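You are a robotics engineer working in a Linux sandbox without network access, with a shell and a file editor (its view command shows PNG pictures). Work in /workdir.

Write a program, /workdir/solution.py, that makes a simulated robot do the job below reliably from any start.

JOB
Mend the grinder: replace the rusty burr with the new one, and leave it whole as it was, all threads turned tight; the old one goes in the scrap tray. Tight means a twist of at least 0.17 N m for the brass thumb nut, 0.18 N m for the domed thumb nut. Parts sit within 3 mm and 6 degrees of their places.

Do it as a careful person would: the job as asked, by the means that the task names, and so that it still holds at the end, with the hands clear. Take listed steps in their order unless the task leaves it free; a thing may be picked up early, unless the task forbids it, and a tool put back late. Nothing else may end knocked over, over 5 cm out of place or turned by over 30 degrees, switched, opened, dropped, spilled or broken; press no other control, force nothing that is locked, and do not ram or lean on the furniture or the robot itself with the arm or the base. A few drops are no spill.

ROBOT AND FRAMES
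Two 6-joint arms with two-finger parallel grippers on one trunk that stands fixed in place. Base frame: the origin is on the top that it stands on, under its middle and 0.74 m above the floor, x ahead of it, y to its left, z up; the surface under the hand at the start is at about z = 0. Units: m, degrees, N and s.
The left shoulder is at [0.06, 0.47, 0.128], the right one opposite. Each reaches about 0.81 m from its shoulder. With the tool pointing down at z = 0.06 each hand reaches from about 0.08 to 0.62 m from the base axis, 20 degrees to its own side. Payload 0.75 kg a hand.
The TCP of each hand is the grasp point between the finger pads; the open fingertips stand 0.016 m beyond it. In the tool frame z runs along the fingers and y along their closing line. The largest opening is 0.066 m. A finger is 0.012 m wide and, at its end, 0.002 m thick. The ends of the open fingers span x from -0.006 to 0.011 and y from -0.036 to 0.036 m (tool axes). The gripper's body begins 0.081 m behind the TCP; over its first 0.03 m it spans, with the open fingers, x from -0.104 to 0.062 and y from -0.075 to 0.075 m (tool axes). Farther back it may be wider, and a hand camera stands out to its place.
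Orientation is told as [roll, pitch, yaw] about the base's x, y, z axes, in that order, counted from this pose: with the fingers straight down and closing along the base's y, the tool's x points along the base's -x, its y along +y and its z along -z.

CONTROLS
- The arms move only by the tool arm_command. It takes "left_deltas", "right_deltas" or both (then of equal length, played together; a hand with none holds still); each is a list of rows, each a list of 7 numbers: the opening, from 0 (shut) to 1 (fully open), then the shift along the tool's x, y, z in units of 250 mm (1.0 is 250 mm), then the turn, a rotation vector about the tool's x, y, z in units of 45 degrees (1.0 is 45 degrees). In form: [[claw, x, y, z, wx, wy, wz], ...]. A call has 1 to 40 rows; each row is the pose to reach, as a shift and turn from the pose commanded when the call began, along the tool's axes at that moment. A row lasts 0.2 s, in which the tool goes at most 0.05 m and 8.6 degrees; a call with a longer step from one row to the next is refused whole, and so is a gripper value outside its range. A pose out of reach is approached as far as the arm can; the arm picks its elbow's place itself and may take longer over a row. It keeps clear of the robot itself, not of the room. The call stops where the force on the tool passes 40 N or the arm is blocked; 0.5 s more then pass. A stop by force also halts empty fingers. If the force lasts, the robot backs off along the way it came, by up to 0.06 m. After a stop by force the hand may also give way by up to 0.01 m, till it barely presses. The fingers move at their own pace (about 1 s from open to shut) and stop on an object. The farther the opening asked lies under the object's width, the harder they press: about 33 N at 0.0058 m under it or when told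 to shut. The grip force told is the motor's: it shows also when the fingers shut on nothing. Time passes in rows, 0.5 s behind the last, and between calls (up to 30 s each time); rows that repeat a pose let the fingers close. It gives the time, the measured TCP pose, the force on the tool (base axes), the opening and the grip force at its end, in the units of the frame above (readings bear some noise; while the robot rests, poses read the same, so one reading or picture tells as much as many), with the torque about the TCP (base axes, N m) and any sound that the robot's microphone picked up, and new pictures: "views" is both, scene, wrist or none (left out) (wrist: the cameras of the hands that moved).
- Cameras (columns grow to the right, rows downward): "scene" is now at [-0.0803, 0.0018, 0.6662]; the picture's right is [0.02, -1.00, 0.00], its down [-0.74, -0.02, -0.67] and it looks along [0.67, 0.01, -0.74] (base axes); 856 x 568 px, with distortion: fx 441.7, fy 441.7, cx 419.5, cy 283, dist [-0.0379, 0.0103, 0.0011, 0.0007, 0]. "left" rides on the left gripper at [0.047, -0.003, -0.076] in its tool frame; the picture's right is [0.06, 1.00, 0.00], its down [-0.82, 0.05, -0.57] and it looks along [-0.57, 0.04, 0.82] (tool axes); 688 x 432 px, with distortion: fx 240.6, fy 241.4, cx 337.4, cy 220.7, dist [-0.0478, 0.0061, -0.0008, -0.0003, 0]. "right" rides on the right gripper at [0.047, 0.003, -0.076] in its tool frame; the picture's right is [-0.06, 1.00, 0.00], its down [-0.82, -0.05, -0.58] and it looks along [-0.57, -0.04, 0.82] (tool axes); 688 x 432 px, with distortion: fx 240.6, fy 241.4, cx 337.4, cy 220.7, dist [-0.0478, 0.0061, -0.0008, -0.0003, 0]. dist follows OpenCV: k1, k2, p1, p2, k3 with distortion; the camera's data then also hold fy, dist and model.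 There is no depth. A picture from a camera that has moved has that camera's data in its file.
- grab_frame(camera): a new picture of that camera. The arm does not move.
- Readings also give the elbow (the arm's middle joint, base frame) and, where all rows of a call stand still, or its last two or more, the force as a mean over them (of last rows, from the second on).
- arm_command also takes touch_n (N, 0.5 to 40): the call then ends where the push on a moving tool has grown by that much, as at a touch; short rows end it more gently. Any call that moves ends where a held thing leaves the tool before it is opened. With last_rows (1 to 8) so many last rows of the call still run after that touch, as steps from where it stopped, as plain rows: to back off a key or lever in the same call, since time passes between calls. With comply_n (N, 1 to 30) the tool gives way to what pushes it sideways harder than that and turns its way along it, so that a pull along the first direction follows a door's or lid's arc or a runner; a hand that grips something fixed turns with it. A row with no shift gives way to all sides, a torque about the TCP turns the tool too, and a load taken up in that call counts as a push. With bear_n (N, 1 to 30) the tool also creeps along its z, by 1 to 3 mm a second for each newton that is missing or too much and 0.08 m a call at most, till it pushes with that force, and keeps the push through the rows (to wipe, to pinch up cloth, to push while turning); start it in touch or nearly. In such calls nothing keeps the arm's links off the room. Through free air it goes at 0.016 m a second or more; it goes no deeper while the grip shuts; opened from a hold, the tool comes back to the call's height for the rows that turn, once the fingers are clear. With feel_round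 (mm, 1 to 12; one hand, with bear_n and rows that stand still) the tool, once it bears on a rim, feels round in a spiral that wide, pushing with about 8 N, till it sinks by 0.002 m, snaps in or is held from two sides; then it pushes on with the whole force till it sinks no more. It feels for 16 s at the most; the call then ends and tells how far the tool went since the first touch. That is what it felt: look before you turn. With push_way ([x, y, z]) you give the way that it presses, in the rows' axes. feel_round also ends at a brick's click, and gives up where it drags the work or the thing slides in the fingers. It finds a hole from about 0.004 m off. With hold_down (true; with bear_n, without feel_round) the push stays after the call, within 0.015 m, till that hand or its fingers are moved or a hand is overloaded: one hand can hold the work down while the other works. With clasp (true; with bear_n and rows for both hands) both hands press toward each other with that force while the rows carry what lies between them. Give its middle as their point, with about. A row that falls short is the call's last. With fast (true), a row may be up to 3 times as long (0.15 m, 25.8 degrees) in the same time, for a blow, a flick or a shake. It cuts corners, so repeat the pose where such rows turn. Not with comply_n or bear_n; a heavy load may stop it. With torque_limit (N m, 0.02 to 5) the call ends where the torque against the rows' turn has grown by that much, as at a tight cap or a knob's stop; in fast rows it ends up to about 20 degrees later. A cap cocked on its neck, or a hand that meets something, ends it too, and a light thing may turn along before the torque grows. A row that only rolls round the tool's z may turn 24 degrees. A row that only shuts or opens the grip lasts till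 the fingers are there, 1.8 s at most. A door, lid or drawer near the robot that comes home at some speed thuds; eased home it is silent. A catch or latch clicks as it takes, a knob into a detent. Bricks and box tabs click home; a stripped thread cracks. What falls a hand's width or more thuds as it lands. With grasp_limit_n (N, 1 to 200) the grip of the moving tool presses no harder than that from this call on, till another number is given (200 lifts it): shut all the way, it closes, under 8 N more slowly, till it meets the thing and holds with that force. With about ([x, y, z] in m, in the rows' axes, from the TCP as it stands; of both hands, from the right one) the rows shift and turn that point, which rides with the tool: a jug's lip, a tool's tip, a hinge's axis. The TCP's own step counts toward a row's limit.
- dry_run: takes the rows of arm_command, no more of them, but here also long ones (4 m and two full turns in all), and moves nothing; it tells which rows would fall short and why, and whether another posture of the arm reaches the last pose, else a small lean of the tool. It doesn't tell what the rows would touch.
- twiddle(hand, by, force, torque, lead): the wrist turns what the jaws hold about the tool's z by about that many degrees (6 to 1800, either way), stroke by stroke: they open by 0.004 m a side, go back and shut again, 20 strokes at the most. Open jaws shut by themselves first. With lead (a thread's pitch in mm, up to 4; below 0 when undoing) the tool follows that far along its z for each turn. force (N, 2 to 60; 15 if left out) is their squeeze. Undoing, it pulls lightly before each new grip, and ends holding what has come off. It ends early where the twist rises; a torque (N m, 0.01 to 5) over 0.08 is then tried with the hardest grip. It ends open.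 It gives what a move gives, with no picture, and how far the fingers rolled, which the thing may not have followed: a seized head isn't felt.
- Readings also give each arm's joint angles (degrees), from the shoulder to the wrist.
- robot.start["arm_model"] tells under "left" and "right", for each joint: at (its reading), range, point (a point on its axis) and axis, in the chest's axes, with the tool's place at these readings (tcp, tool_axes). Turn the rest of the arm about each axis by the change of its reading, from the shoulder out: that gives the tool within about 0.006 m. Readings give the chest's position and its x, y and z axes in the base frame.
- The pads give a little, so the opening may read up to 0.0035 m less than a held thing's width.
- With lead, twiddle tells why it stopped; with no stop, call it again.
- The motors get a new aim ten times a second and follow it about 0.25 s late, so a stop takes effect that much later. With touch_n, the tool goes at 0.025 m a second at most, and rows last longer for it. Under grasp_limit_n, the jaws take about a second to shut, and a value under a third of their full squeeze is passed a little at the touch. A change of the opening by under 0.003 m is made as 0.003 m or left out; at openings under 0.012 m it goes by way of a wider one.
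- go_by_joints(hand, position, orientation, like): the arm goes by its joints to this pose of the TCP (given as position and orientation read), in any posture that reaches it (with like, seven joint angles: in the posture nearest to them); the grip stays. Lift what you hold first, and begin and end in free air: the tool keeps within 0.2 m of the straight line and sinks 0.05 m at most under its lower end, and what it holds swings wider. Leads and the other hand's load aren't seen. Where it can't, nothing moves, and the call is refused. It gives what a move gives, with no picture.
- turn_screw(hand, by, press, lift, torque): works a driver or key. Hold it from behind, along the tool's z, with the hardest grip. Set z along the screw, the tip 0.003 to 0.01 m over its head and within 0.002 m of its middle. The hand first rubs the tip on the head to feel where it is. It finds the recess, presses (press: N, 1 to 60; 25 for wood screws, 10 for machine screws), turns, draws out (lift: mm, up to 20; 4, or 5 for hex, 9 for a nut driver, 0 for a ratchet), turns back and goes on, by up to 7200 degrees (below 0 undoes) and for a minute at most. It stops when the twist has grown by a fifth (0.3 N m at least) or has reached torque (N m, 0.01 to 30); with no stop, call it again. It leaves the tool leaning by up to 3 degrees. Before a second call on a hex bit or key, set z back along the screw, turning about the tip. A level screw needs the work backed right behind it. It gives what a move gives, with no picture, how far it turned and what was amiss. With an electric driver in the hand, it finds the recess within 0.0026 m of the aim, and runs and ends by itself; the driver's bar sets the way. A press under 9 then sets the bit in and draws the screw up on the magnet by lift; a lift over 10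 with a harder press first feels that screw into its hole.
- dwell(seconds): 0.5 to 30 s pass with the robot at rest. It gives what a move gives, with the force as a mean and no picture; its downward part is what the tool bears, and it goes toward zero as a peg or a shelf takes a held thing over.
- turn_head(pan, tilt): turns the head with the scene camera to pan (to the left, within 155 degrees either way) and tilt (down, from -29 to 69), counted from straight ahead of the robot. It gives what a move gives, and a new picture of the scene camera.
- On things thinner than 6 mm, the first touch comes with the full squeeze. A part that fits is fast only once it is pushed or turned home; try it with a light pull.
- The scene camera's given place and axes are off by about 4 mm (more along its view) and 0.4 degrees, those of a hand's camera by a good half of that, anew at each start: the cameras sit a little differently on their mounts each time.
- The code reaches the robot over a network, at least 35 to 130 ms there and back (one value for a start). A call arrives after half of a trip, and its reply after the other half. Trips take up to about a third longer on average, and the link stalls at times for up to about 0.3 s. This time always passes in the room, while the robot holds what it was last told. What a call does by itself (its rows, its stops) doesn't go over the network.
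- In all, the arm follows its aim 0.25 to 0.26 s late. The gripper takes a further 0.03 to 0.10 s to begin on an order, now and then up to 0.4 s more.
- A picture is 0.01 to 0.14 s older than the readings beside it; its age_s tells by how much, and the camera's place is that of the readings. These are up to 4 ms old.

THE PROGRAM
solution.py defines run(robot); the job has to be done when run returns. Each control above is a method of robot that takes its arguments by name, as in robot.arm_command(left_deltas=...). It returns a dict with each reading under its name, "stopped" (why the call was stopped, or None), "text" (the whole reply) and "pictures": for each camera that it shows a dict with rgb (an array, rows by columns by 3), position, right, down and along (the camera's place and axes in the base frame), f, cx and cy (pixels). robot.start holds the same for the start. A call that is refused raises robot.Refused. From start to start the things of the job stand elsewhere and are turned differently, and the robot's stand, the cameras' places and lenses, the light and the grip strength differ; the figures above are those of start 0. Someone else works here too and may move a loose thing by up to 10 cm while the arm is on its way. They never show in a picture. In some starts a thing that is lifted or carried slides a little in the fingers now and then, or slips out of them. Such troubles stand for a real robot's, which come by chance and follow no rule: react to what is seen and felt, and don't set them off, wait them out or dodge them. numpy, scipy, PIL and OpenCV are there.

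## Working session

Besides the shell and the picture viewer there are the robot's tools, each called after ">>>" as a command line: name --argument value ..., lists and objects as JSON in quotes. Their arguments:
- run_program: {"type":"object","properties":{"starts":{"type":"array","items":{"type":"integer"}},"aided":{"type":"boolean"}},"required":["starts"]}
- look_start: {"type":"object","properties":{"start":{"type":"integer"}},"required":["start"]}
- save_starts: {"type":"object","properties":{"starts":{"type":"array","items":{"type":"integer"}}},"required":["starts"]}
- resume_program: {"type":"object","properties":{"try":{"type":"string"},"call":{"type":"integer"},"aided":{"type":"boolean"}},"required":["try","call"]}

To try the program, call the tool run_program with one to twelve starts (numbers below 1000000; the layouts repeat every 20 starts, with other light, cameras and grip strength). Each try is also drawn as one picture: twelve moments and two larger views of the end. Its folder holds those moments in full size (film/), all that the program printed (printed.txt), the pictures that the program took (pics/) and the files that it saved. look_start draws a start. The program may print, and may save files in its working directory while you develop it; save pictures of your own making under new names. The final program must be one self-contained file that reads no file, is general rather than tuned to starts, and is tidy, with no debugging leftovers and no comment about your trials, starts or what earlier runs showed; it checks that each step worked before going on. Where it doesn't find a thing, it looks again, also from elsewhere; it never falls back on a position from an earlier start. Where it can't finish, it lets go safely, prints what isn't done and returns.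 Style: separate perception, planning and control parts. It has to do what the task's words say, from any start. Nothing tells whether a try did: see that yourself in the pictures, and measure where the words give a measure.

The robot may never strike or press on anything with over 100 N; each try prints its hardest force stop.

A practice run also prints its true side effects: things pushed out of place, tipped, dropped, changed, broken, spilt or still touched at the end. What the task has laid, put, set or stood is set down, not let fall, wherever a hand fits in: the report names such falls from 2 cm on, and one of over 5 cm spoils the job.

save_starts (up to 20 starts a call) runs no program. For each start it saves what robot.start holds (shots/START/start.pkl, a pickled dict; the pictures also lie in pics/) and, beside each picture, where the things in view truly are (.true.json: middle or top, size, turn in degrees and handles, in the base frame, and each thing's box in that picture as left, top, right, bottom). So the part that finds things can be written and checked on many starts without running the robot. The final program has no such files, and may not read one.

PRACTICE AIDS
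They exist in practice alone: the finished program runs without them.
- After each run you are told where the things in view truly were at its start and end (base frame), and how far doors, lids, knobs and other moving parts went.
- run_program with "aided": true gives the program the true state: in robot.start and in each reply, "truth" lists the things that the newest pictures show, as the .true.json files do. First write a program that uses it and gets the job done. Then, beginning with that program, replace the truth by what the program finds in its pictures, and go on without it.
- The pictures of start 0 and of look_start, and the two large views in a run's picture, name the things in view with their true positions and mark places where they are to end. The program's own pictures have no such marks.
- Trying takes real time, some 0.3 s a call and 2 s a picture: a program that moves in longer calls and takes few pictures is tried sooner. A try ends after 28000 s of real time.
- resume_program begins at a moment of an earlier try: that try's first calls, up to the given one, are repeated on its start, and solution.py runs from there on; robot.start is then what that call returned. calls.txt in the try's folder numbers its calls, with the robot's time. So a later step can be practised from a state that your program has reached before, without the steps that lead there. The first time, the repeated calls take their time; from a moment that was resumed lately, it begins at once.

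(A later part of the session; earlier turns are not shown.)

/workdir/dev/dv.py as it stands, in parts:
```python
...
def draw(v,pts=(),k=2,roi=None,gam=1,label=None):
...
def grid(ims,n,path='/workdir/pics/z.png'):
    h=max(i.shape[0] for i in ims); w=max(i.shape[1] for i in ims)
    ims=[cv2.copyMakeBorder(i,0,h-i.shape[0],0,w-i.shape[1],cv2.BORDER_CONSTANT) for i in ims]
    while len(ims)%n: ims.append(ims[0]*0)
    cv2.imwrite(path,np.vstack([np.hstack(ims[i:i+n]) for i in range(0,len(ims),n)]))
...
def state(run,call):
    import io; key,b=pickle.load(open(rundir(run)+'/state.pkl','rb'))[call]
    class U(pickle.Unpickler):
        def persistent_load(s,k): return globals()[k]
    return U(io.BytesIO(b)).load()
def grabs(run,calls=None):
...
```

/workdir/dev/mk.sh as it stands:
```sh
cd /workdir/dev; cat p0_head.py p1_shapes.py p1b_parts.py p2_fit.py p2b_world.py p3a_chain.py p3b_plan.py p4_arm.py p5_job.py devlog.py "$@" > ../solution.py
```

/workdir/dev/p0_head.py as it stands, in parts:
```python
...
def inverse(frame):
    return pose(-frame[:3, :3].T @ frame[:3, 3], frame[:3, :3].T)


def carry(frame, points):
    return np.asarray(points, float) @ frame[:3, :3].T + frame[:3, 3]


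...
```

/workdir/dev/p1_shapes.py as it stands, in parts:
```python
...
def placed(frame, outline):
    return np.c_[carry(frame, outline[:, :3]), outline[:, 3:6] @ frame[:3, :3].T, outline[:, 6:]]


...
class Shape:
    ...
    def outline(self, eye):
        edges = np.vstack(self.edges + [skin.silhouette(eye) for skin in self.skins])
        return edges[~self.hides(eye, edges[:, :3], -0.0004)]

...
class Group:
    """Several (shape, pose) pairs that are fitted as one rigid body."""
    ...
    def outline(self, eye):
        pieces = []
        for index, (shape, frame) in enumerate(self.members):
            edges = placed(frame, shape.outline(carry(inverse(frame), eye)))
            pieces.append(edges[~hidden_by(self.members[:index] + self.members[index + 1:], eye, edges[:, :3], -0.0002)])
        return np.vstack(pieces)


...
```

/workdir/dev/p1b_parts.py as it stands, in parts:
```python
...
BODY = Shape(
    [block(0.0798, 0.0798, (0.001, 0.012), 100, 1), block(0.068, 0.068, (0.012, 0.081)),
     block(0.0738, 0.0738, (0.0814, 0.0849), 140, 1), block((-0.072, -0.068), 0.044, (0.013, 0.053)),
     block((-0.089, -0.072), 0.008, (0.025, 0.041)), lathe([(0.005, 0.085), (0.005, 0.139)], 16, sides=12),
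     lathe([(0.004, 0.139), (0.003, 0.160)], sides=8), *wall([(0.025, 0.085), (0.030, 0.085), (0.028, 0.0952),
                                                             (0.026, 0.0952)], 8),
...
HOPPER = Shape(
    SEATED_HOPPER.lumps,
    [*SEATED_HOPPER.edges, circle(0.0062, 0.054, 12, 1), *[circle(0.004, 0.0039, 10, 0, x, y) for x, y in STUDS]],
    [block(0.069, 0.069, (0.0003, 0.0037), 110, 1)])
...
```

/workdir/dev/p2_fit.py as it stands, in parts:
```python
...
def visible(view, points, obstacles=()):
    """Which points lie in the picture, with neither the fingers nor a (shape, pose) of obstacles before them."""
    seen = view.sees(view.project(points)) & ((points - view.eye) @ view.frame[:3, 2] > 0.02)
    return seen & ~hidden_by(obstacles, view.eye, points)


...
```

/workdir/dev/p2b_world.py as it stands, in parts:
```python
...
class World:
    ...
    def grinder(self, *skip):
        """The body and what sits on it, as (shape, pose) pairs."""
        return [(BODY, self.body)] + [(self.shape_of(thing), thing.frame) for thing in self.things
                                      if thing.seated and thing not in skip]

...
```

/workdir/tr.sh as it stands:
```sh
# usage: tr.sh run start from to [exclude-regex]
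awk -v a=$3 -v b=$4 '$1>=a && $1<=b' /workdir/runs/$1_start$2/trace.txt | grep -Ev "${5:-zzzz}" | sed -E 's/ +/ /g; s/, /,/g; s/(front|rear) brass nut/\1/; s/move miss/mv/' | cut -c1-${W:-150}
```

```bash
cd /workdir; W=170 sh tr.sh 017 3 418 452 "move miss"; echo; W=170 sh tr.sh 017 3 525 548
```

```text
418 feel miss [-0.3,-0.7,0.6] p [302.2,106.8,136.5] F [2.9,-3.7,2.5] Tz -0.01 w 22.0/33
419 feel miss [0.5,-0.8,2.7] p [303.0,106.7,136.1] F [0.4,-2.3,6.9] Tz 0.05 w 22.0/32
420 feel miss [0.7,-1.1,4.9] p [303.2,106.4,135.9] F [-0.8,1.4,11.1] Tz -0.03 w 22.0/33
420 lowered 0.1 p [303.2,106.4,135.9] F [-0.8,1.4,11.1] Tz -0.03 w 22.0/33
421 fix [-1.1,0.5,0.8] [0.0,0.1,-0.0] 0.88 106
421 load 0.62/30#0 H [2.4,-0.2,38.6] rel [-0.9,-0.4,1.0] [-0.0,1.0,-0.1] TRUE d=[6,-1,0] tilt 0 yaw 121.0
425 fix [0.6,-0.2,-0.6] [-0.1,0.0,0.0] 0.95 157
425 sight new burr True 0.73/47#0 [0.1,-0.7,-0.3] tl 0 TRUE d=[7,-2,-1] tilt 0 yaw 121.0
425 BRING hopper seat t 688.0
425 TAKE hopper left lean 0 t 688.0
428 travel left miss [0.5,-2.1,2.6] q [31.0,-1.0,114.0,2.0,65.0,-58.0] p [359.4,298.8,115.8] F [3.7,-2.6,-0.4] Tz -0.01 w 31.9/0
429 sight hopper True 0.66/114#0 [358.8,300.2,15.7] [-0.0,0.0,-0.0] TRUE d=[7,2,4] tilt 0 yaw -90.0
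431 sight hopper True 0.61/95#0 [358.7,300.2,14.9] [0.0,0.0,-0.0] TRUE d=[7,2,3] tilt 0 yaw -90.0
433 sight hopper True 0.51/72#0 [359.6,300.1,14.0] [0.0,-0.0,0.0] TRUE d=[8,2,2] tilt 0 yaw -90.0
439 load 0.58/72#0 H [-0.2,0.3,51.7] rel [57.6,192.2,-61.3] [-0.2,0.2,-0.1] TRUE d=[8,2,3] tilt 0 yaw -90.0
441 travel left miss [-0.5,-0.4,-0.7] q [58.0,13.0,71.0,0.0,93.0,-31.0] p [301.0,107.4,236.0] F [-2.9,6.0,-10.0] Tz -0.03 w 20.1/33
442 fix [1.2,-0.0,0.8] [-0.2,-0.2,0.1] 0.53 18
442 fix [1.2,-0.0,0.8] [-0.2,-0.2,0.1] 0.53 18
442 load 0.63/79#7 H [-0.0,0.1,51.6] rel [-0.1,0.1,87.4] [0.1,-0.7,-0.4] TRUE d=[5,-1,0] tilt 1 yaw -90.0
443 fix [1.4,-0.2,0.8] [-0.2,-0.2,0.1] 0.56 19
443 fix [1.4,-0.2,0.8] [-0.2,-0.2,0.1] 0.56 19
443 load 0.66/83#3 H [0.1,0.2,51.7] rel [0.0,0.1,87.3] [0.1,-0.9,0.0] TRUE d=[5,-1,0] tilt 1 yaw -90.0
448 fix [0.9,0.0,0.5] [-0.1,-0.1,0.1] 0.57 24
448 fix [0.9,0.0,0.5] [-0.1,-0.1,0.1] 0.57 24
448 load 0.67/85#6 H [0.1,0.2,51.8] rel [-0.5,-0.3,81.4] [0.4,0.3,-0.1] TRUE d=[5,-2,0] tilt 1 yaw -90.0
450 fix [1.0,-0.2,0.2] [-0.1,-0.1,0.1] 0.47 17
450 fix [1.1,-0.2,0.1] [-0.1,-0.1,0.1] 0.49 18
450 load 0.65/81#0 H [0.1,0.1,51.8] rel [0.2,0.3,86.2] [-0.4,0.1,-0.1] TRUE d=[5,-2,0] tilt 1 yaw -90.0
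450 PRINT Setback: the hopper is not seen over its seat
450 WITHDRAW
452 travel left miss [-0.6,-0.8,1.8] q [31.0,-0.0,114.0,2.0,64.0,-59.0] p [359.5,298.7,110.6] F [0.5,0.1,-4.4] Tz -0.02 w 20.1/33

525 travel right miss [0.6,1.1,-9.9] q [67.0,44.0,20.0,1.0,106.0,11.0] p [275.9,54.5,241.8] F [-2.8,-5.8,-2.9] Tz 0.01 w 65.9/0
527 fix [0.3,-0.2,0.6] [0.1,-0.0,0.0] 0.74 188
528 travel right miss [-1.9,-2.7,2.1] q [-3.0,-30.0,106.0,5.0,107.0,2.0] p [258.3,-472.7,292.1] F [1.0,0.5,0.6] Tz -0.01 w 65.9/0
529 travel left miss [1.3,-0.9,-3.5] q [57.0,9.0,72.0,1.0,97.0,-1.0] p [293.6,131.5,262.1] F [-3.4,4.3,-3.9] Tz 0.02 w 31.2/0
532 fix [1.3,0.3,-0.7] [0.1,0.1,0.1] 0.86 219
532 BRING hopper seat t 855.0
532 TAKE hopper left lean 0 t 855.0
534 travel left miss [-0.3,1.6,-0.2] q [31.0,-1.0,114.0,2.0,64.0,-58.0] p [360.1,300.4,112.1] F [3.4,-3.2,0.0] Tz -0.01 w 31.0/0
535 sight hopper True 0.64/113#0 [361.0,299.3,15.3] [-0.0,-0.0,-1.0] TRUE d=[9,2,3] tilt 0 yaw -90.0
536 mv [-0.4,-1.4,1.2] p [360.6,297.9,92.6] F [0.4,-0.1,2.1] Tz 0.0 w 31.0/0
537 sight hopper True 0.61/97#0 [361.4,299.1,14.5] [-0.0,-0.0,-1.0] TRUE d=[9,2,2] tilt 0 yaw -90.0
538 mv [-0.9,-0.5,-0.3] p [360.5,298.5,68.2] F [0.0,-0.2,2.4] Tz 0.02 w 31.0/0
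539 sight hopper True 0.51/70#0 [361.5,299.7,13.6] [0.0,-0.0,-1.0] TRUE d=[10,3,2] tilt 0 yaw -90.0
543 mv [-3.7,3.6,-9.1] p [358.3,303.0,77.9] F [0.7,0.2,-10.0] Tz 0.02 w 20.1/32
544 mv [-0.1,1.2,0.8] p [361.9,300.5,87.8] F [1.6,-0.7,-10.0] Tz -0.01 w 20.1/32
545 load 0.56/69#0 H [-0.1,0.5,51.2] rel [57.5,193.5,-60.4] [-0.3,-0.3,-0.4] TRUE d=[10,3,3] tilt 1 yaw -90.0
546 >> stopped in row 6 (left hand): the held thing left the tool; the commanded pose is now the measured one
546 PRINT Setback: the hopper slipped out of the hand
546 WITHDRAW
548 mv [-0.1,0.1,-4.4] p [365.2,263.2,217.3] F [1.1,0.2,-3.1] Tz 0.02 w 21.1/0
548 FIND hopper ([367,263,140],1,0) t 877.0
```

```bash
cd /workdir/dev; export OMP_NUM_THREADS=1; ls ../runs/017_start3/pics | head -8; ls ../runs/017_start3/pics | wc -l; grep -n "BRING hopper seat" ../runs/017_start3/trace.txt | tail -1; W=150 sh ../tr.sh 017 3 905 975 "move miss|feel" | grep -A22 "H \[" | head -30; cat > t31.py <<'EOF'
from dv import *
run=(17,3); W=state(run,425).world
ims=[]
for v in grabs(run,[442,448]):
    o=placed(W.body,BODY.outline(carry(inverse(W.body),v.eye))); F=max(v.d['fits'],key=lambda f:f[3])[2]
    o=o[visible(v,o[:,:3],[(HOPPER,F)])]
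    ims.append(draw(v,[o],k=1.3,gam=.7))
grid(ims,2)
EOF
python t31.py
```

```text
000_left.json
000_left.png
000_right.json
000_right.png
000_scene.json
000_scene.png
003_scene.json
003_scene.png
672
821:903 BRING hopper seat t 1426.1
917 load 0.52/71#3 H [0.5,1.0,67.5] rel [58.1,193.8,-76.0] [-0.8,-0.9,-0.6] TRUE d=[10,2,3] tilt 1 yaw -90.0
920 travel left miss [-1.2,1.3,-0.9] q [58.0,15.0,66.0,1.0,98.0,-31.0] p [300.8,106.7,251.6] F [-4.1,5.8,-9.6] Tz 0.01 w 20.1/33
921 fix [-0.4,0.0,0.9] [-0.1,-0.0,-0.0] 0.66 33
921 load 0.59/80#2 H [0.8,0.9,67.4] rel [-1.3,1.9,88.2] [0.3,-0.4,-1.0] TRUE d=[8,-1,0] tilt 1 yaw -90.0
923 fix [-0.4,0.1,0.4] [-0.0,0.0,-0.0] 0.60 30
923 fix [-0.4,0.1,0.4] [-0.0,0.0,-0.0] 0.60 30
923 load 0.62/85#8 H [0.7,0.9,67.4] rel [-0.8,0.8,84.0] [0.5,-0.0,-0.7] TRUE d=[7,-2,0] tilt 1 yaw -90.0
925 fix [-0.3,0.1,-0.0] [0.0,0.0,-0.0] 0.63 27
925 load 0.74/100#1 H [0.8,0.9,67.4] rel [1.8,-1.9,51.2] [0.3,0.3,-0.2] TRUE d=[7,-1,0] tilt 0 yaw -90.0
927 fix [-0.0,0.1,-0.3] [0.0,0.0,0.0] 0.63 31
927 load 0.70/95#8 H [0.7,0.9,67.4] rel [0.0,0.0,47.5] [-0.2,-0.0,-0.5] TRUE d=[7,-2,1] tilt 0 yaw -90.0
946 lowered -0.1 p [302.6,104.8,164.3] F [0.2,-0.8,9.4] Tz 0.04 w 20.1/33
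947 fix [-0.7,0.1,0.5] [0.2,-0.0,-0.1] 0.97 84
947 load 0.74/93#0 H [1.1,0.7,67.3] rel [-0.3,-0.1,0.5] [0.2,0.1,-0.7] TRUE d=[7,-1,0] tilt 0 yaw -90.0
951 fix [0.8,-0.1,-0.7] [-0.1,0.1,0.1] 0.82 188
951 sight hopper True 0.73/121#0 [-0.3,0.0,0.5] [0.0,0.0,-1.0] TRUE d=[7,-1,1] tilt 0 yaw -90.0
951 BRING rear seat t 1478.3
951 TAKE rear left lean 0 t 1478.3
954 travel left miss [0.1,-5.0,-2.8] q [11.0,-5.0,126.0,2.0,56.0,-4.0] p [360.9,415.6,80.6] F [4.2,-0.6,-0.5] Tz -0.01 w 34.2/0
955 sight rear True 0.86/62#0 [356.0,423.2,16.8] tl 0 TRUE d=[8,7,5] tilt 0 yaw -84.0
958 sight rear True 0.86/62#0 [356.1,423.2,16.1] tl 0 TRUE d=[8,7,4] tilt 0 yaw -84.0
960 sight rear True 0.86/62#0 [356.8,423.4,15.1] tl 0 TRUE d=[9,7,3] tilt 0 yaw -84.0
966 load 0.85/41#3 H [-0.7,-0.1,18.6] rel [-6.1,374.7,-66.1] [-0.3,0.1,44.7] TRUE d=[8,7,4] tilt 0 yaw -84.0
968 travel left miss [1.2,-0.3,-1.5] q [56.0,32.0,60.0,1.0,86.0,53.0] p [359.0,49.1,141.1] F [-5.1,7.1,-3.1] Tz -0.01 w 24.9/33
969 fix [-2.1,-4.8,3.5] [-0.6,-0.2,-0.1] 0.72 79
969 load 0.79/38#0 H [-0.5,-0.1,18.5] rel [-0.8,-5.1,25.2] [-0.7,0.1,54.8] TRUE d=[7,-2,0] tilt 1 yaw -73.0
972 fix [-0.2,0.3,-0.4] [0.0,0.1,0.0] 0.76 77
972 load 0.81/39#2 H [-0.5,-0.0,18.4] rel [0.1,0.1,19.2] [-0.9,0.1,55.6] TRUE d=[7,-3,0] tilt 1 yaw -72.0
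```

View /workdir/pics/z.png

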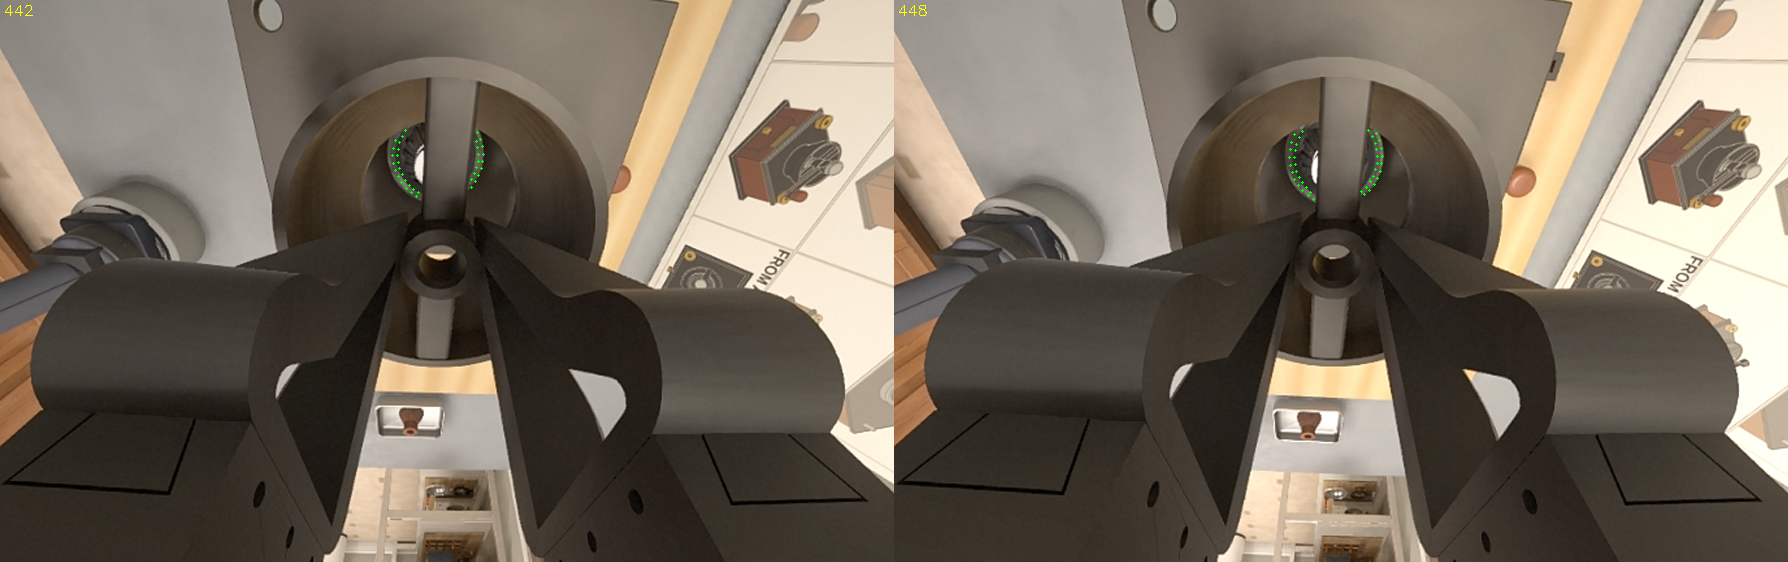

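```bash
cd /workdir; for s in 2 3 16 19; do echo "start $s"; grep -E "TAKE| load |slipped" runs/017_start$s/trace.txt | sed -E 's/ +/ /g; s/, /,/g' | awk '/TAKE/{printf "\n%s %s %s:", $1,$3,$(NF)} / load /{ if ($5!=p) {split($5,a,","); z=a[3]+0; if (z-pz>2||pz-z>2) printf " %s", $5; pz=z}; p=$5} /slipped/{printf " SLIP@%s",$1} /TAKE/{pz=-99}' | tr '\n' ';' | cut -c1-1300; echo; done
```

```text
start 2
;12 domed 57.9: [0.2,-0.0,18.3];83 crank 181.3: [-0.4,-0.2,20.8];123 front 230.5: [0.0,0.2,19.9];205 rear 389.1: [1.0,0.1,27.4];320 hopper 583.6: [0.1,0.1,51.3];357 rusty 630.1: [13.2,-0.1,37.6];396 new 690.4: [14.1,-0.0,37.6];446 hopper 740.8: [-0.9,0.1,51.7];501 rear 805.0: [-0.8,0.1,17.7];633 front 1026.3: [-1.0,0.0,17.9];663 front 1098.1: [1.5,-0.1,22.2];697 front 1159.9: [0.7,-0.0,18.5];728 front 1218.2: [0.6,-0.0,18.9];759 front 1279.7: [1.0,-0.0,22.4];793 front 1340.2: [0.8,-0.1,22.2];828 front 1403.1: [1.1,-0.1,22.4];863 front 1465.9: [1.5,-0.0,22.1];899 front 1528.3: [1.7,-0.1,22.0];932 front 1588.9: [0.3,-0.1,22.3];967 front 1650.7: [1.5,-0.0,22.0];1000 front 1709.5: [1.9,-0.0,22.1];1036 front 1770.7: [2.2,0.1,22.2];1072 front 1833.3: [0.7,0.1,22.9];1108 front 1893.8: [1.0,-0.0,22.3];1145 front 1956.4: [0.6,0.1,18.6];1174 front 2011.4: [0.0,-0.1,22.6];1208 front 2071.4: [0.6,0.1,18.4];1239 front 2126.1: [1.4,-0.1,22.0];1273 front 2185.7: [0.8,-0.1,22.2];1307 front 2245.8: [-0.2,-0.0,19.1];1338 front 2304.9: [0.7,-0.1,22.0];1372 front 2364.1: [1.6,0.0,22.7];1408 front 2428.4: [-0.8,0.1,17.0] SLIP@1426;1435 front 2505.6:;1459 front 2559.9: [-1.8,4.9,8.9] [-4.8,5.3,6.5];1504 front 2628.1: [-8.7,0.0,14.3];1534 front 2661.2: [0.6,-0.1,18.0];1564 front 2733.7: [-1.4,-0.2,17.4

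start 3
;12 domed 48.8: [0.3,0.0,18.5];77 crank 169.7: [0.5,-0.0,19.0];113 front 213.6: [-0.5,0.0,18.1];197 rear 373.8: [-0.2,0.2,18.0];290 hopper 535.0: [0.0,0.1,51.7];325 rusty 575.6: [15.7,0.0,37.5];367 new 632.4: [1.9,-0.3,38.7];425 hopper 688.0: [-0.2,0.3,51.7];480 hopper 773.6: [-0.8,0.5,50.9];532 hopper 855.0: [-0.1,0.5,51.2] SLIP@546;553 hopper 885.8: [0.6,0.3,51.6];603 hopper 965.6: [0.5,0.3,51.2];654 hopper 1045.0: [-0.1,0.6,51.4];705 hopper 1122.5: [-1.5,0.5,51.4] SLIP@720;727 hopper 1154.7: [-0.4,0.4,52.3];777 hopper 1232.2: [-0.6,0.4,51.2];828 hopper 1312.9: [-0.2,0.4,51.6] SLIP@842;849 hopper 1344.3: [-0.3,0.6,51.9] [0.1,0.4,58.5];903 hopper 1426.1: [0.5,1.0,67.5];951 rear 1478.3: [-0.7,-0.1,18.6];1051 front 1649.5:;1062 front 1667.6: [-1.9,-0.2,18.5];1215 front 1828.1: [-0.3,-0.0,18.3];1296 crank 1990.1: [-0.8,-0.1,19.5];1337 domed 2031.6: [0.4,-0.1,18.7]

start 16
;16 domed 81.3: [-0.1,0.1,20.8];86 crank 205.2: [0.4,0.0,17.9];119 front 253.6: [1.3,-0.0,18.9];218 rear 428.8: [-1.5,-0.3,20.1];330 hopper 630.3: [0.3,-0.0,51.9];367 rusty 677.3: [11.6,0.0,39.1];403 new 741.2:;420 new 795.1: SLIP@434;443 new 832.5: [0.9,-0.1,37.2];494 hopper 890.2: [-1.1,0.4,52.2];538 rear 939.6: [1.7,0.0,18.5];665 front 1155.2: [0.1,0.1,17.7];747 crank 1329.2: [-0.1,-0.0,19.7] [-1.6,-0.1,21.8];787 domed 1375.6: [-0.0,-0.1,18.1]

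start 19
;10 domed 53.2: [-0.4,0.2,18.6];77 crank 179.1: [0.4,-0.1,19.4];115 front 228.5: [-0.1,-0.0,19.5];205 rear 398.8: [-0.9,-0.0,19.9];312 hopper 592.1: [-1.5,0.3,51.6];352 rusty 643.5: [14.1,0.7,38.7];393 new 708.7: [2.1,-0.0,39.8] [2.9,-0.1,42.4];445 hopper 762.1: [-1.6,0.5,51.2] [-0.8,0.2,57.1];506 hopper 854.0: [-0.3,0.6,52.4];562 rear 916.8: [1.1,-0.0,18.4];655 front 1098.0: [0.1,-0.0,18.8];747 crank 1281.1: [-1.9,0.1,17.3];788 domed 1326.7: [0.7,-0.2,18.4]
```

```bash
cd /workdir; W=160 sh tr.sh 017 3 1050 1192 "move miss|feel miss|travel" | head -70
```

```text
1051 fix [0.2,-0.2,-0.5] [0.1,-0.0,0.0] 0.81 91
1051 sight rear True 0.71/51#0 [0.0,0.2,0.7] tl 0 TRUE d=[6,-3,1] tilt 0 yaw -93.0
1051 BRING front seat t 1649.5
1051 TAKE front left lean 0 t 1649.5
1054 sight front False 0.33/24#0 [280.5,419.4,15.8] tl 0 TRUE d=[4,7,4] tilt 0 yaw -68.0
1055 sight front False 0.33/24#0 [280.5,419.4,15.8] tl 0 TRUE d=[4,7,4] tilt 0 yaw -68.0
1055 PRINT Setback: the front is not where it should be
1055 WITHDRAW
1057 FIND front ([280,419,16],0,45) t 1658.6
1060 guesses front [('0.98 0.58/42',([290,409,13],0,0)),('0.77 0.71/55',([459,450,19],44,0)),('0.68 0.59/49',([403,450,20],39,1))] TRUE d=[14,-3,1] tilt 0 yaw -
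1062 guesses front [('0.99 0.67/48',([289,412,21],0,0)),('0.85 0.51/37',([298,411,21],50,178)),('0.83 0.60/43',([296,408,19],43,140))] TRUE d=[13,0,9] tilt 0 ya
1062 recognise front ([289,412,21],0,0) TRUE d=[13,0,9] tilt 0 yaw -68.0
1062 BRING front seat t 1667.6
1062 TAKE front left lean 0 t 1667.6
1065 sight front True 0.82/59#0 [288.0,411.8,22.3] tl 0 TRUE d=[12,0,10] tilt 0 yaw -68.0
1067 sight front True 0.83/60#0 [288.6,412.0,21.8] tl 0 TRUE d=[13,0,10] tilt 0 yaw -68.0
1069 sight front True 0.86/62#0 [289.1,412.1,20.6] tl 0 TRUE d=[13,0,9] tilt 0 yaw -68.0
1074 load 0.84/38#3 H [-1.9,-0.2,18.5] rel [40.2,247.9,-61.6] [-0.2,-0.4,-0.7] TRUE d=[13,0,9] tilt 0 yaw -65.0
1078 fix [-2.4,6.7,0.8] [1.0,0.9,0.5] 0.71 94
1078 load 0.79/34#7 H [-2.0,-0.2,18.7] rel [-1.1,7.7,25.0] [1.1,-0.1,6.7] TRUE d=[4,-4,7] tilt 1 yaw -58.0
1083 fix [2.5,-0.1,0.7] [-0.1,-0.2,0.1] 0.41 54
1083 fix [-0.1,0.1,-0.3] [0.1,0.1,-0.0] 0.65 87
1083 load 0.78/36#2 H [-1.9,-0.2,18.7] rel [1.0,0.8,19.7] [-0.1,-0.3,6.3] TRUE d=[4,-4,7] tilt 2 yaw -58.0
1086 fix [-0.1,-0.2,-0.2] [0.0,0.1,-0.0] 0.67 88
1086 load 0.79/34#7 H [-2.0,-0.1,18.8] rel [-0.5,-0.6,19.4] [-0.1,-0.4,6.0] TRUE d=[3,-4,6] tilt 2 yaw -59.0
1089 lowered 16.0 p [243.7,164.4,135.8] F [0.0,-0.3,7.8] Tz 0.04 w 23.4/33
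1090 fix [0.0,0.2,-0.1] [0.0,0.0,-0.1] 0.64 84
1090 load 0.81/35#7 H [-2.0,-0.1,18.8] rel [-0.0,-0.6,15.9] [-0.5,-0.6,5.9] TRUE d=[4,-4,6] tilt 2 yaw -59.0
1094 fix [0.1,-0.3,0.4] [0.0,-0.0,0.1] 0.67 88
1094 load 0.80/35#1 H [-1.9,-0.1,18.7] rel [1.5,-0.1,22.7] [-0.3,-0.5,6.3] TRUE d=[3,-4,7] tilt 2 yaw -58.0
1097 fix [-0.1,-0.1,-0.1] [0.0,0.0,0.1] 0.70 92
1097 load 0.81/35#7 H [-1.9,-0.1,18.6] rel [-0.1,-0.3,21.2] [-0.3,-0.3,6.1] TRUE d=[4,-4,7] tilt 2 yaw -58.0
1101 lowered 16.2 p [243.7,164.8,135.9] F [-0.5,0.0,12.8] Tz -0.03 w 23.4/33
1102 fix [-0.0,0.3,-0.6] [0.1,0.0,-0.0] 0.63 83
1102 load 0.80/35#0 H [-1.9,-0.1,18.7] rel [-0.1,-0.0,15.6] [-0.4,-0.6,5.9] TRUE d=[4,-3,6] tilt 2 yaw -58.0
1110 wiggle False p [245.1,164.8,134.5] F [-2.6,3.9,12.8] Tz -0.04 w 23.2/34
1114 fix [0.4,0.1,-0.2] [-0.0,0.0,-0.0] 0.72 93
1114 load 0.81/35#7 H [-1.9,-0.0,18.9] rel [2.9,0.1,20.5] [-0.2,0.1,8.0] TRUE d=[4,-3,6] tilt 3 yaw -54.0
1119 fix [-0.1,-0.3,-0.3] [-0.0,0.0,-0.0] 0.67 88
1119 load 0.81/35#7 H [-1.8,-0.0,18.8] rel [0.2,0.4,21.4] [-0.1,-0.2,6.1] TRUE d=[4,-3,5] tilt 2 yaw -56.0
1125 lowered 14.4 p [244.4,165.4,134.2] F [-0.8,2.6,11.2] Tz -0.05 w 23.2/33
1126 fix [0.1,0.4,-1.6] [0.1,0.2,0.0] 0.75 98
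1126 load 0.81/35#7 H [-1.8,-0.0,18.9] rel [0.9,0.7,12.7] [-0.4,-0.2,6.2] TRUE d=[5,-4,4] tilt 2 yaw -56.0
1130 fix [0.3,-0.2,-0.4] [-0.1,0.0,-0.0] 0.69 91
1130 load 0.81/35#0 H [-1.4,-0.0,18.6] rel [0.8,0.4,18.5] [-0.1,2.2,6.3] TRUE d=[4,-3,3] tilt 2 yaw -56.0
1134 fix [-0.2,-0.0,0.2] [-0.0,0.0,-0.0] 0.68 88
1134 load 0.81/35#0 H [-1.2,-0.1,18.5] rel [-0.4,-0.1,18.6] [-0.6,0.1,6.0] TRUE d=[4,-3,4] tilt 2 yaw -56.0
1137 lowered 13.1 p [242.8,164.7,132.4] F [0.6,0.7,12.0] Tz 0.03 w 23.2/33
1138 fix [0.0,-0.1,0.2] [-0.0,0.1,-0.1] 0.79 104
1138 load 0.81/35#0 H [-1.1,-0.0,18.4] rel [-0.4,-0.6,13.3] [-0.3,-0.4,6.1] TRUE d=[4,-4,3] tilt 3 yaw -56.0
1146 wiggle False p [243.7,163.8,132.5] F [-5.3,8.7,10.9] Tz -0.01 w 23.2/33
1150 fix [0.2,-0.1,-0.1] [-0.0,0.0,-0.0] 0.70 93
1150 load 0.79/34#2 H [-1.0,-0.1,18.4] rel [1.4,-1.6,20.5] [-0.8,0.0,7.4] TRUE d=[4,-4,3] tilt 2 yaw -55.0
1152 fix [0.1,-0.2,0.3] [-0.0,0.0,0.0] 0.75 97
1152 load 0.81/35#0 H [-1.0,-0.1,18.3] rel [0.7,-0.8,20.5] [-0.7,-0.4,6.1] TRUE d=[4,-4,4] tilt 3 yaw -56.0
1156 lowered 13.6 p [243.4,164.3,132.8] F [-1.1,0.1,9.9] Tz -0.02 w 23.2/33
1157 fix [-0.4,0.2,-0.1] [0.0,0.1,-0.1] 0.76 101
1157 load 0.81/35#0 H [-1.0,-0.1,18.3] rel [-0.2,-0.5,13.6] [-0.4,-0.5,6.1] TRUE d=[4,-4,4] tilt 3 yaw -56.0
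1161 fix [0.5,-0.2,-0.1] [-0.1,0.0,0.0] 0.75 99
1161 load 0.82/36#3 H [-0.9,-0.1,18.3] rel [0.6,-1.9,21.2] [-0.6,-0.6,6.0] TRUE d=[4,-3,4] tilt 3 yaw -56.0
1166 fix [-0.0,0.3,-0.2] [0.0,0.0,-0.0] 0.77 102
1166 load 0.81/35#0 H [-0.9,-0.1,18.2] rel [0.1,1.3,18.0] [-0.1,-0.6,6.2] TRUE d=[4,-3,4] tilt 2 yaw -56.0
1169 fix [0.1,0.0,0.0] [-0.0,0.0,-0.0] 0.76 100
1169 load 0.81/35#0 H [-0.9,-0.1,18.3] rel [-0.6,-0.1,18.2] [-0.3,-0.2,5.9] TRUE d=[4,-3,4] tilt 2 yaw -56.0
1173 lowered 13.1 p [243.4,164.8,132.2] F [-2.6,2.5,14.8] Tz 0.01 w 23.2/33
1174 fix [-0.1,0.0,0.2] [-0.0,-0.0,-0.1] 0.77 101
1174 load 0.81/35#0 H [-0.8,-0.1,18.3] rel [-0.0,-0.2,13.3] [-0.3,0.6,5.8] TRUE d=[4,-4,3] tilt 2 yaw -56.0
1182 wiggle False p [244.9,163.2,132.5] F [-2.3,1.3,10.5] Tz -0.02 w 23.2/33
1186 fix [0.4,-0.3,-0.2] [-0.0,-0.0,-0.1] 0.72 93
1186 load 0.77/33#0 H [-0.7,-0.1,18.2] rel [2.9,-2.4,19.6] [-0.2,0.5,7.0] TRUE d=[4,-4,4] tilt 2 yaw -54.0
```

```bash
cd /workdir/dev; export OMP_NUM_THREADS=1; W=120 sh ../tr.sh 017 3 968 1051 "move miss|feel miss|roll|travel|lowered" | grep -E "fix|sight|load" | sed -E 's/ H \[[^]]*\]//; s/ tilt.*//' | awk '/fix/{printf "%s ", $0; next}{print $2,$(NF)}' | cut -c1-110; cat > t31.py <<'EOF'
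from dv import *
run=(17,3); W=state(run,1062).world
ims=[]
for v in grabs(run,[972,1086]):
    G=Group(W.grinder(*W.nuts,W.new_burr)); o=G.outline(v.eye); o=o[visible(v,o[:,:3])]
    ims.append(draw(v,[o],k=2,gam=.7,roi=(130,0,560,330)))
grid(ims,2)
EOF
python t31.py
```

```text
969 fix [-2.1,-4.8,3.5] [-0.6,-0.2,-0.1] 0.72 79 load d=[7,-2,0]
972 fix [-0.2,0.3,-0.4] [0.0,0.1,0.0] 0.76 77 load d=[7,-3,0]
981 fix [-0.4,0.2,0.4] [-0.0,-0.0,-0.0] 0.84 66 load d=[7,-2,0]
985 fix [-0.0,-0.1,-0.1] [0.0,-0.0,-0.1] 0.80 65 sight d=[7,-2,0]
992 fix [0.1,-0.2,0.2] [0.0,0.0,-0.0] 0.84 72 sight d=[7,-2,1]
996 fix [-0.1,0.0,0.2] [0.0,0.0,0.0] 0.84 71 sight d=[7,-2,1]
999 fix [0.3,-0.1,-0.1] [-0.0,-0.0,-0.0] 0.81 70 sight d=[7,-3,0]
1004 fix [-0.3,0.0,0.0] [-0.0,0.0,0.0] 0.84 65 sight d=[7,-3,1]
1007 fix [0.1,-0.0,0.0] [0.0,-0.0,0.0] 0.82 63 sight d=[7,-3,1]
1011 fix [0.0,-0.0,0.1] [-0.0,0.0,-0.0] 0.84 69 sight d=[7,-2,0]
1015 fix [-0.2,0.1,0.0] [-0.0,0.0,0.0] 0.85 71 sight d=[7,-3,1]
1017 fix [-0.0,0.2,-0.0] [0.0,-0.0,-0.0] 0.84 70 sight d=[7,-3,0]
1020 fix [-0.0,-0.3,-0.2] [-0.0,0.0,0.0] 0.84 68 sight d=[7,-2,0]
1039 fix [0.1,0.2,0.4] [0.0,-0.0,0.0] 0.90 65 sight d=[7,-3,1]
1051 fix [0.2,-0.2,-0.5] [0.1,-0.0,0.0] 0.81 91 sight d=[6,-3,1]
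```

View /workdir/pics/z.png

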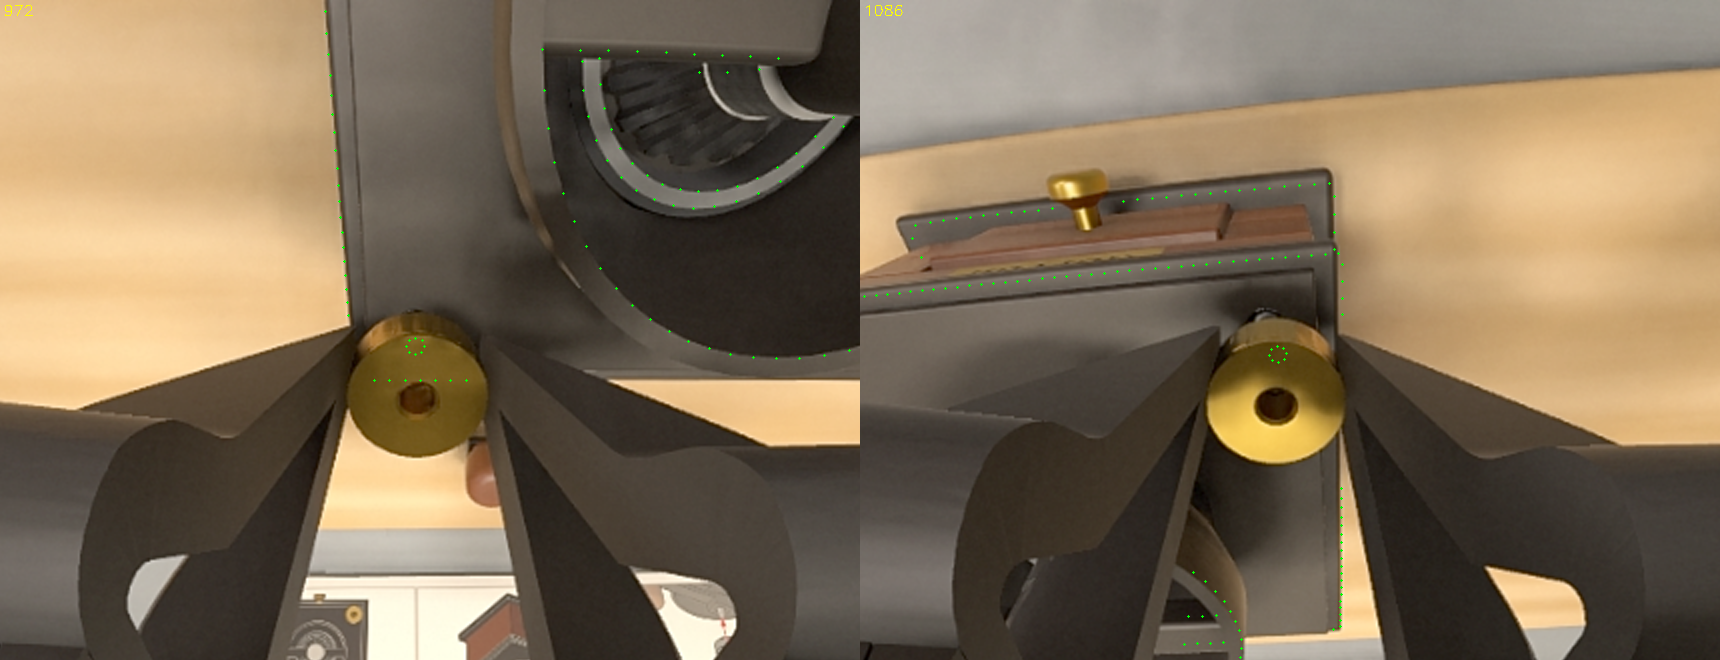

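```bash
cd /workdir; W=150 sh tr.sh 017 2 633 760 "move miss|feel miss|travel|lowered" | cut -c1-140 | head -34; echo; W=170 sh tr.sh 017 16 403 445 "move miss|feel miss"
```

```text
633 fix [-0.2,0.3,-1.0] [-0.0,0.0,0.1] 0.43 85
633 fix [-0.2,0.3,-0.9] [-0.0,0.0,0.1] 0.43 85
633 sight rear True 0.85/61#0 [-1.6,-2.0,0.1] tl 0 TRUE d=[2,3,0] tilt 0 yaw 41.0
633 BRING front seat t 1026.3
633 TAKE front left lean 0 t 1026.3
637 sight front True 0.89/64#0 [421.6,298.4,11.8] tl 0 TRUE d=[-3,4,0] tilt 0 yaw -35.0
639 sight front True 0.83/60#0 [421.9,298.0,12.1] tl 0 TRUE d=[-3,4,0] tilt 0 yaw -35.0
641 sight front True 0.86/62#0 [422.0,297.9,11.5] tl 0 TRUE d=[-3,4,-1] tilt 0 yaw -35.0
647 load 0.85/40#0 H [-1.0,0.0,17.9] rel [185.6,180.1,-68.7] [0.8,0.3,75.4] TRUE d=[-3,4,0] tilt 0 yaw -35.0
650 load 0.85/41#3 H [-1.0,0.0,17.8] rel [-94.6,-116.1,-55.1] [-0.1,-0.5,0.3] TRUE d=[-3,-3,0] tilt 0 yaw -110.0
663 sight front True 0.86/62#0 [140.4,-0.6,0.9] tl 0 TRUE d=[-2,-3,1] tilt 0 yaw -110.0
663 BRING front seat t 1098.1
663 TAKE front left lean 0 t 1098.1
665 sight front True 0.90/65#0 [140.5,-0.4,0.7] tl 0 TRUE d=[-2,-2,1] tilt 0 yaw -110.0
667 sight front True 0.83/60#0 [140.2,-0.6,0.4] tl 0 TRUE d=[-2,-3,0] tilt 0 yaw -110.0
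669 sight front True 0.82/59#0 [140.0,-1.2,-0.5] tl 0 TRUE d=[-2,-3,-1] tilt 0 yaw -110.0
678 load 0.89/41#1 H [1.5,-0.1,22.2] rel [-95.0,-116.0,-81.5] [0.2,-0.1,0.8] TRUE d=[-2,-3,0] tilt 0 yaw -109.0
680 load 0.85/40#3 H [1.3,0.0,22.4] rel [-97.4,-116.5,-56.5] [-0.6,-0.3,0.6] TRUE d=[-2,-3,1] tilt 0 yaw -110.0
697 sight front True 0.94/68#0 [139.1,-1.4,0.5] tl 0 TRUE d=[-2,-2,0] tilt 0 yaw -108.0
697 BRING front seat t 1159.9
697 TAKE front left lean 0 t 1159.9
699 sight front True 0.85/61#0 [139.1,-1.5,0.5] tl 0 TRUE d=[-2,-3,0] tilt 0 yaw -108.0
701 sight front True 0.88/63#0 [138.9,-1.1,0.5] tl 0 TRUE d=[-2,-2,1] tilt 0 yaw -108.0
703 sight front True 0.79/57#0 [138.7,-1.7,-0.2] tl 0 TRUE d=[-2,-3,0] tilt 0 yaw -108.0
709 load 0.80/37#2 H [0.7,-0.0,18.5] rel [-99.3,-117.2,-77.7] [-0.0,-0.0,1.6] TRUE d=[-2,-3,0] tilt 0 yaw -108.0
711 load 0.87/40#1 H [0.7,0.0,18.5] rel [-96.6,-116.8,-56.7] [-0.1,-0.1,0.5] TRUE d=[-2,-3,0] tilt 0 yaw -109.0
728 sight front True 0.94/68#0 [139.3,-1.1,0.5] tl 0 TRUE d=[-2,-3,0] tilt 0 yaw -109.0
728 BRING front seat t 1218.2
728 TAKE front left lean 0 t 1218.2
730 sight front True 0.86/62#0 [139.4,-1.2,0.2] tl 0 TRUE d=[-2,-3,0] tilt 0 yaw -109.0
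732 sight front True 0.86/62#0 [139.2,-0.7,0.4] tl 0 TRUE d=[-2,-3,0] tilt 0 yaw -109.0
734 sight front True 0.83/60#0 [139.1,-1.2,-0.3] tl 0 TRUE d=[-2,-3,0] tilt 0 yaw -109.0
741 load 0.85/39#0 H [0.6,-0.0,18.9] rel [-97.2,-118.2,-82.0] [-0.4,-0.1,0.4] TRUE d=[-2,-3,0] tilt 0 yaw -109.0
743 load 0.87/40#3 H [0.7,0.0,18.9] rel [-97.5,-115.9,-55.7] [-0.1,-0.3,0.5] TRUE d=[-2,-2,0] tilt 0 yaw -109.0

403 sight rusty burr True 0.60/56#0 [284.4,-363.4,16.2] tl 0 TRUE d=[10,5,12] tilt 0 yaw -119.0
403 BRING new burr seat t 741.2
403 TAKE new burr right lean 15 t 741.2
405 travel right miss [2.7,4.7,-0.6] q [-66.0,-22.0,147.0,6.0,67.0,20.0] p [142.0,-606.4,73.7] F [-0.2,1.5,-1.1] Tz 0.03 w 48.1/0
406 sight new burr False 0.26/17#0 [139.4,-611.4,19.8] tl 92 TRUE d=[-291,-662,-11] tilt 0 yaw -137.0 at [0.43,0.068,0.03]
407 sight new burr False 0.21/14#0 [139.4,-611.4,19.8] tl 92 TRUE d=[-291,-662,-11] tilt 0 yaw -137.0 at [0.43,0.068,0.03]
407 PRINT Setback: the new burr is not where it should be
407 WITHDRAW
409 FIND new burr ([139,-611,20],92,88) t 754.4
410 travel right miss [-0.1,-0.5,-0.8] q [-46.0,-41.0,135.0,-1.0,84.0,104.0] p [168.1,-589.1,190.9] F [-0.9,-1.4,-2.8] Tz 0.01 w 48.1/0
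412 guesses new burr [('0.56 0.54/51',([29,-614,20],92,91)),('0.54 0.54/52',([53,-614,20],92,92)),('0.54 0.45/44',([-3,-613,20],98,84))] TRUE d=[-401,-665,-11] tilt 0 yaw
413 travel right miss [0.7,-1.6,0.6] q [1.0,-31.0,110.0,-1.0,99.0,1.0] p [260.8,-471.7,290.6] F [-1.8,-0.5,-2.7] Tz -0.01 w 65.9/0
414 guesses new burr [('0.73 0.63/52',([280,186,32],106,-90)),('0.73 0.55/52',([485,84,33],108,-160)),('0.72 0.51/48',([398,-217,14],0,0))] TRUE d=[-149,102,-3] tilt 0 ya
415 travel left miss [2.7,0.4,0.1] q [56.0,7.0,103.0,-2.0,69.0,148.0] p [281.4,165.3,112.0] F [-2.4,3.6,-1.1] Tz 0.0 w 31.1/0
417 guesses new burr [('0.65 0.45/17',([259,180,32],105,-83)),('0.65 0.49/17',([289,177,31],103,-90)),('0.64 0.44/33',([285,221,32],113,-92))] TRUE d=[-168,95,-3] tilt 0 
417 recognise new burr None TRUE d=[-430,-68,-30] tilt 0 yaw -137.0 at [0.43,0.068,0.03]
419 travel left miss [0.1,1.2,1.1] q [53.0,-7.0,123.0,1.0,48.0,-8.0] p [269.6,195.1,108.8] F [3.0,-4.3,0.4] Tz -0.04 w 65.9/0
420 guesses new burr [('0.62 0.45/18',([267,176,32],104,85)),('0.57 0.52/38',([302,159,31],111,93)),('0.57 0.49/40',([280,161,34],111,93))] TRUE d=[-161,124,-3] tilt 0 ya
420 recognise new burr ([302,159,31],111,93) TRUE d=[-128,108,-6] tilt 0 yaw -137.0 at [0.43,0.068,0.03]
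420 BRING new burr seat t 795.1
420 TAKE new burr left lean 25 t 795.1
422 travel left miss [-1.9,1.7,-1.3] q [44.0,2.0,120.0,25.0,43.0,-61.0] p [300.1,168.1,82.5] F [-2.8,2.8,0.5] Tz -0.09 w 48.1/0
423 sight new burr True 0.58/55#0 [298.1,163.9,40.0] tl 114 TRUE d=[-132,112,3] tilt 0 yaw -137.0 at [0.43,0.068,0.03]
427 sight new burr False 0.39/30#0 [298.1,163.9,40.0] tl 114 TRUE d=[-132,112,3] tilt 0 yaw -137.0 at [0.43,0.068,0.03]
428 sight new burr True 0.42/27#0 [296.4,161.9,36.1] tl 119 TRUE d=[-134,109,-2] tilt 0 yaw -137.0 at [0.43,0.068,0.03]
431 sight new burr False 0.27/4#0 [296.4,161.9,36.1] tl 119 TRUE d=[-134,109,-2] tilt 0 yaw -137.0 at [0.43,0.068,0.03]
434 PRINT Setback: the new burr slipped out of the hand
434 WITHDRAW
437 FIND new burr ([296,162,36],119,93) t 818.5
438 travel left miss [0.8,0.3,0.1] q [53.0,-1.0,97.0,-2.0,83.0,-6.0] p [280.7,195.3,195.2] F [-2.2,4.0,-2.8] Tz -0.02 w 21.0/0
440 guesses new burr [('1.11 0.92/81',([435,73,10],0,0)),('0.76 0.63/31',([177,232,20],100,0)),('0.71 0.58/55',([418,133,27],91,-133))] TRUE d=[5,5,-2] tilt 0 yaw -137.0
442 travel left miss [0.3,-0.6,-0.8] q [48.0,42.0,48.0,-2.0,89.0,-41.0] p [437.9,77.3,111.7] F [-6.9,7.4,-2.0] Tz 0.02 w 65.3/0
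443 guesses new burr [('1.04 0.78/73',([434,73,10],0,0)),('0.71 0.49/35',([446,88,32],110,-118)),('0.67 0.45/43',([425,65,34],99,69))] TRUE d=[4,5,-2] tilt 0 yaw -137.0
443 recognise new burr ([434,73,10],0,0) TRUE d=[4,5,-2] tilt 0 yaw -137.0
443 BRING new burr seat t 832.5
443 TAKE new burr left lean 0 t 832.5
```

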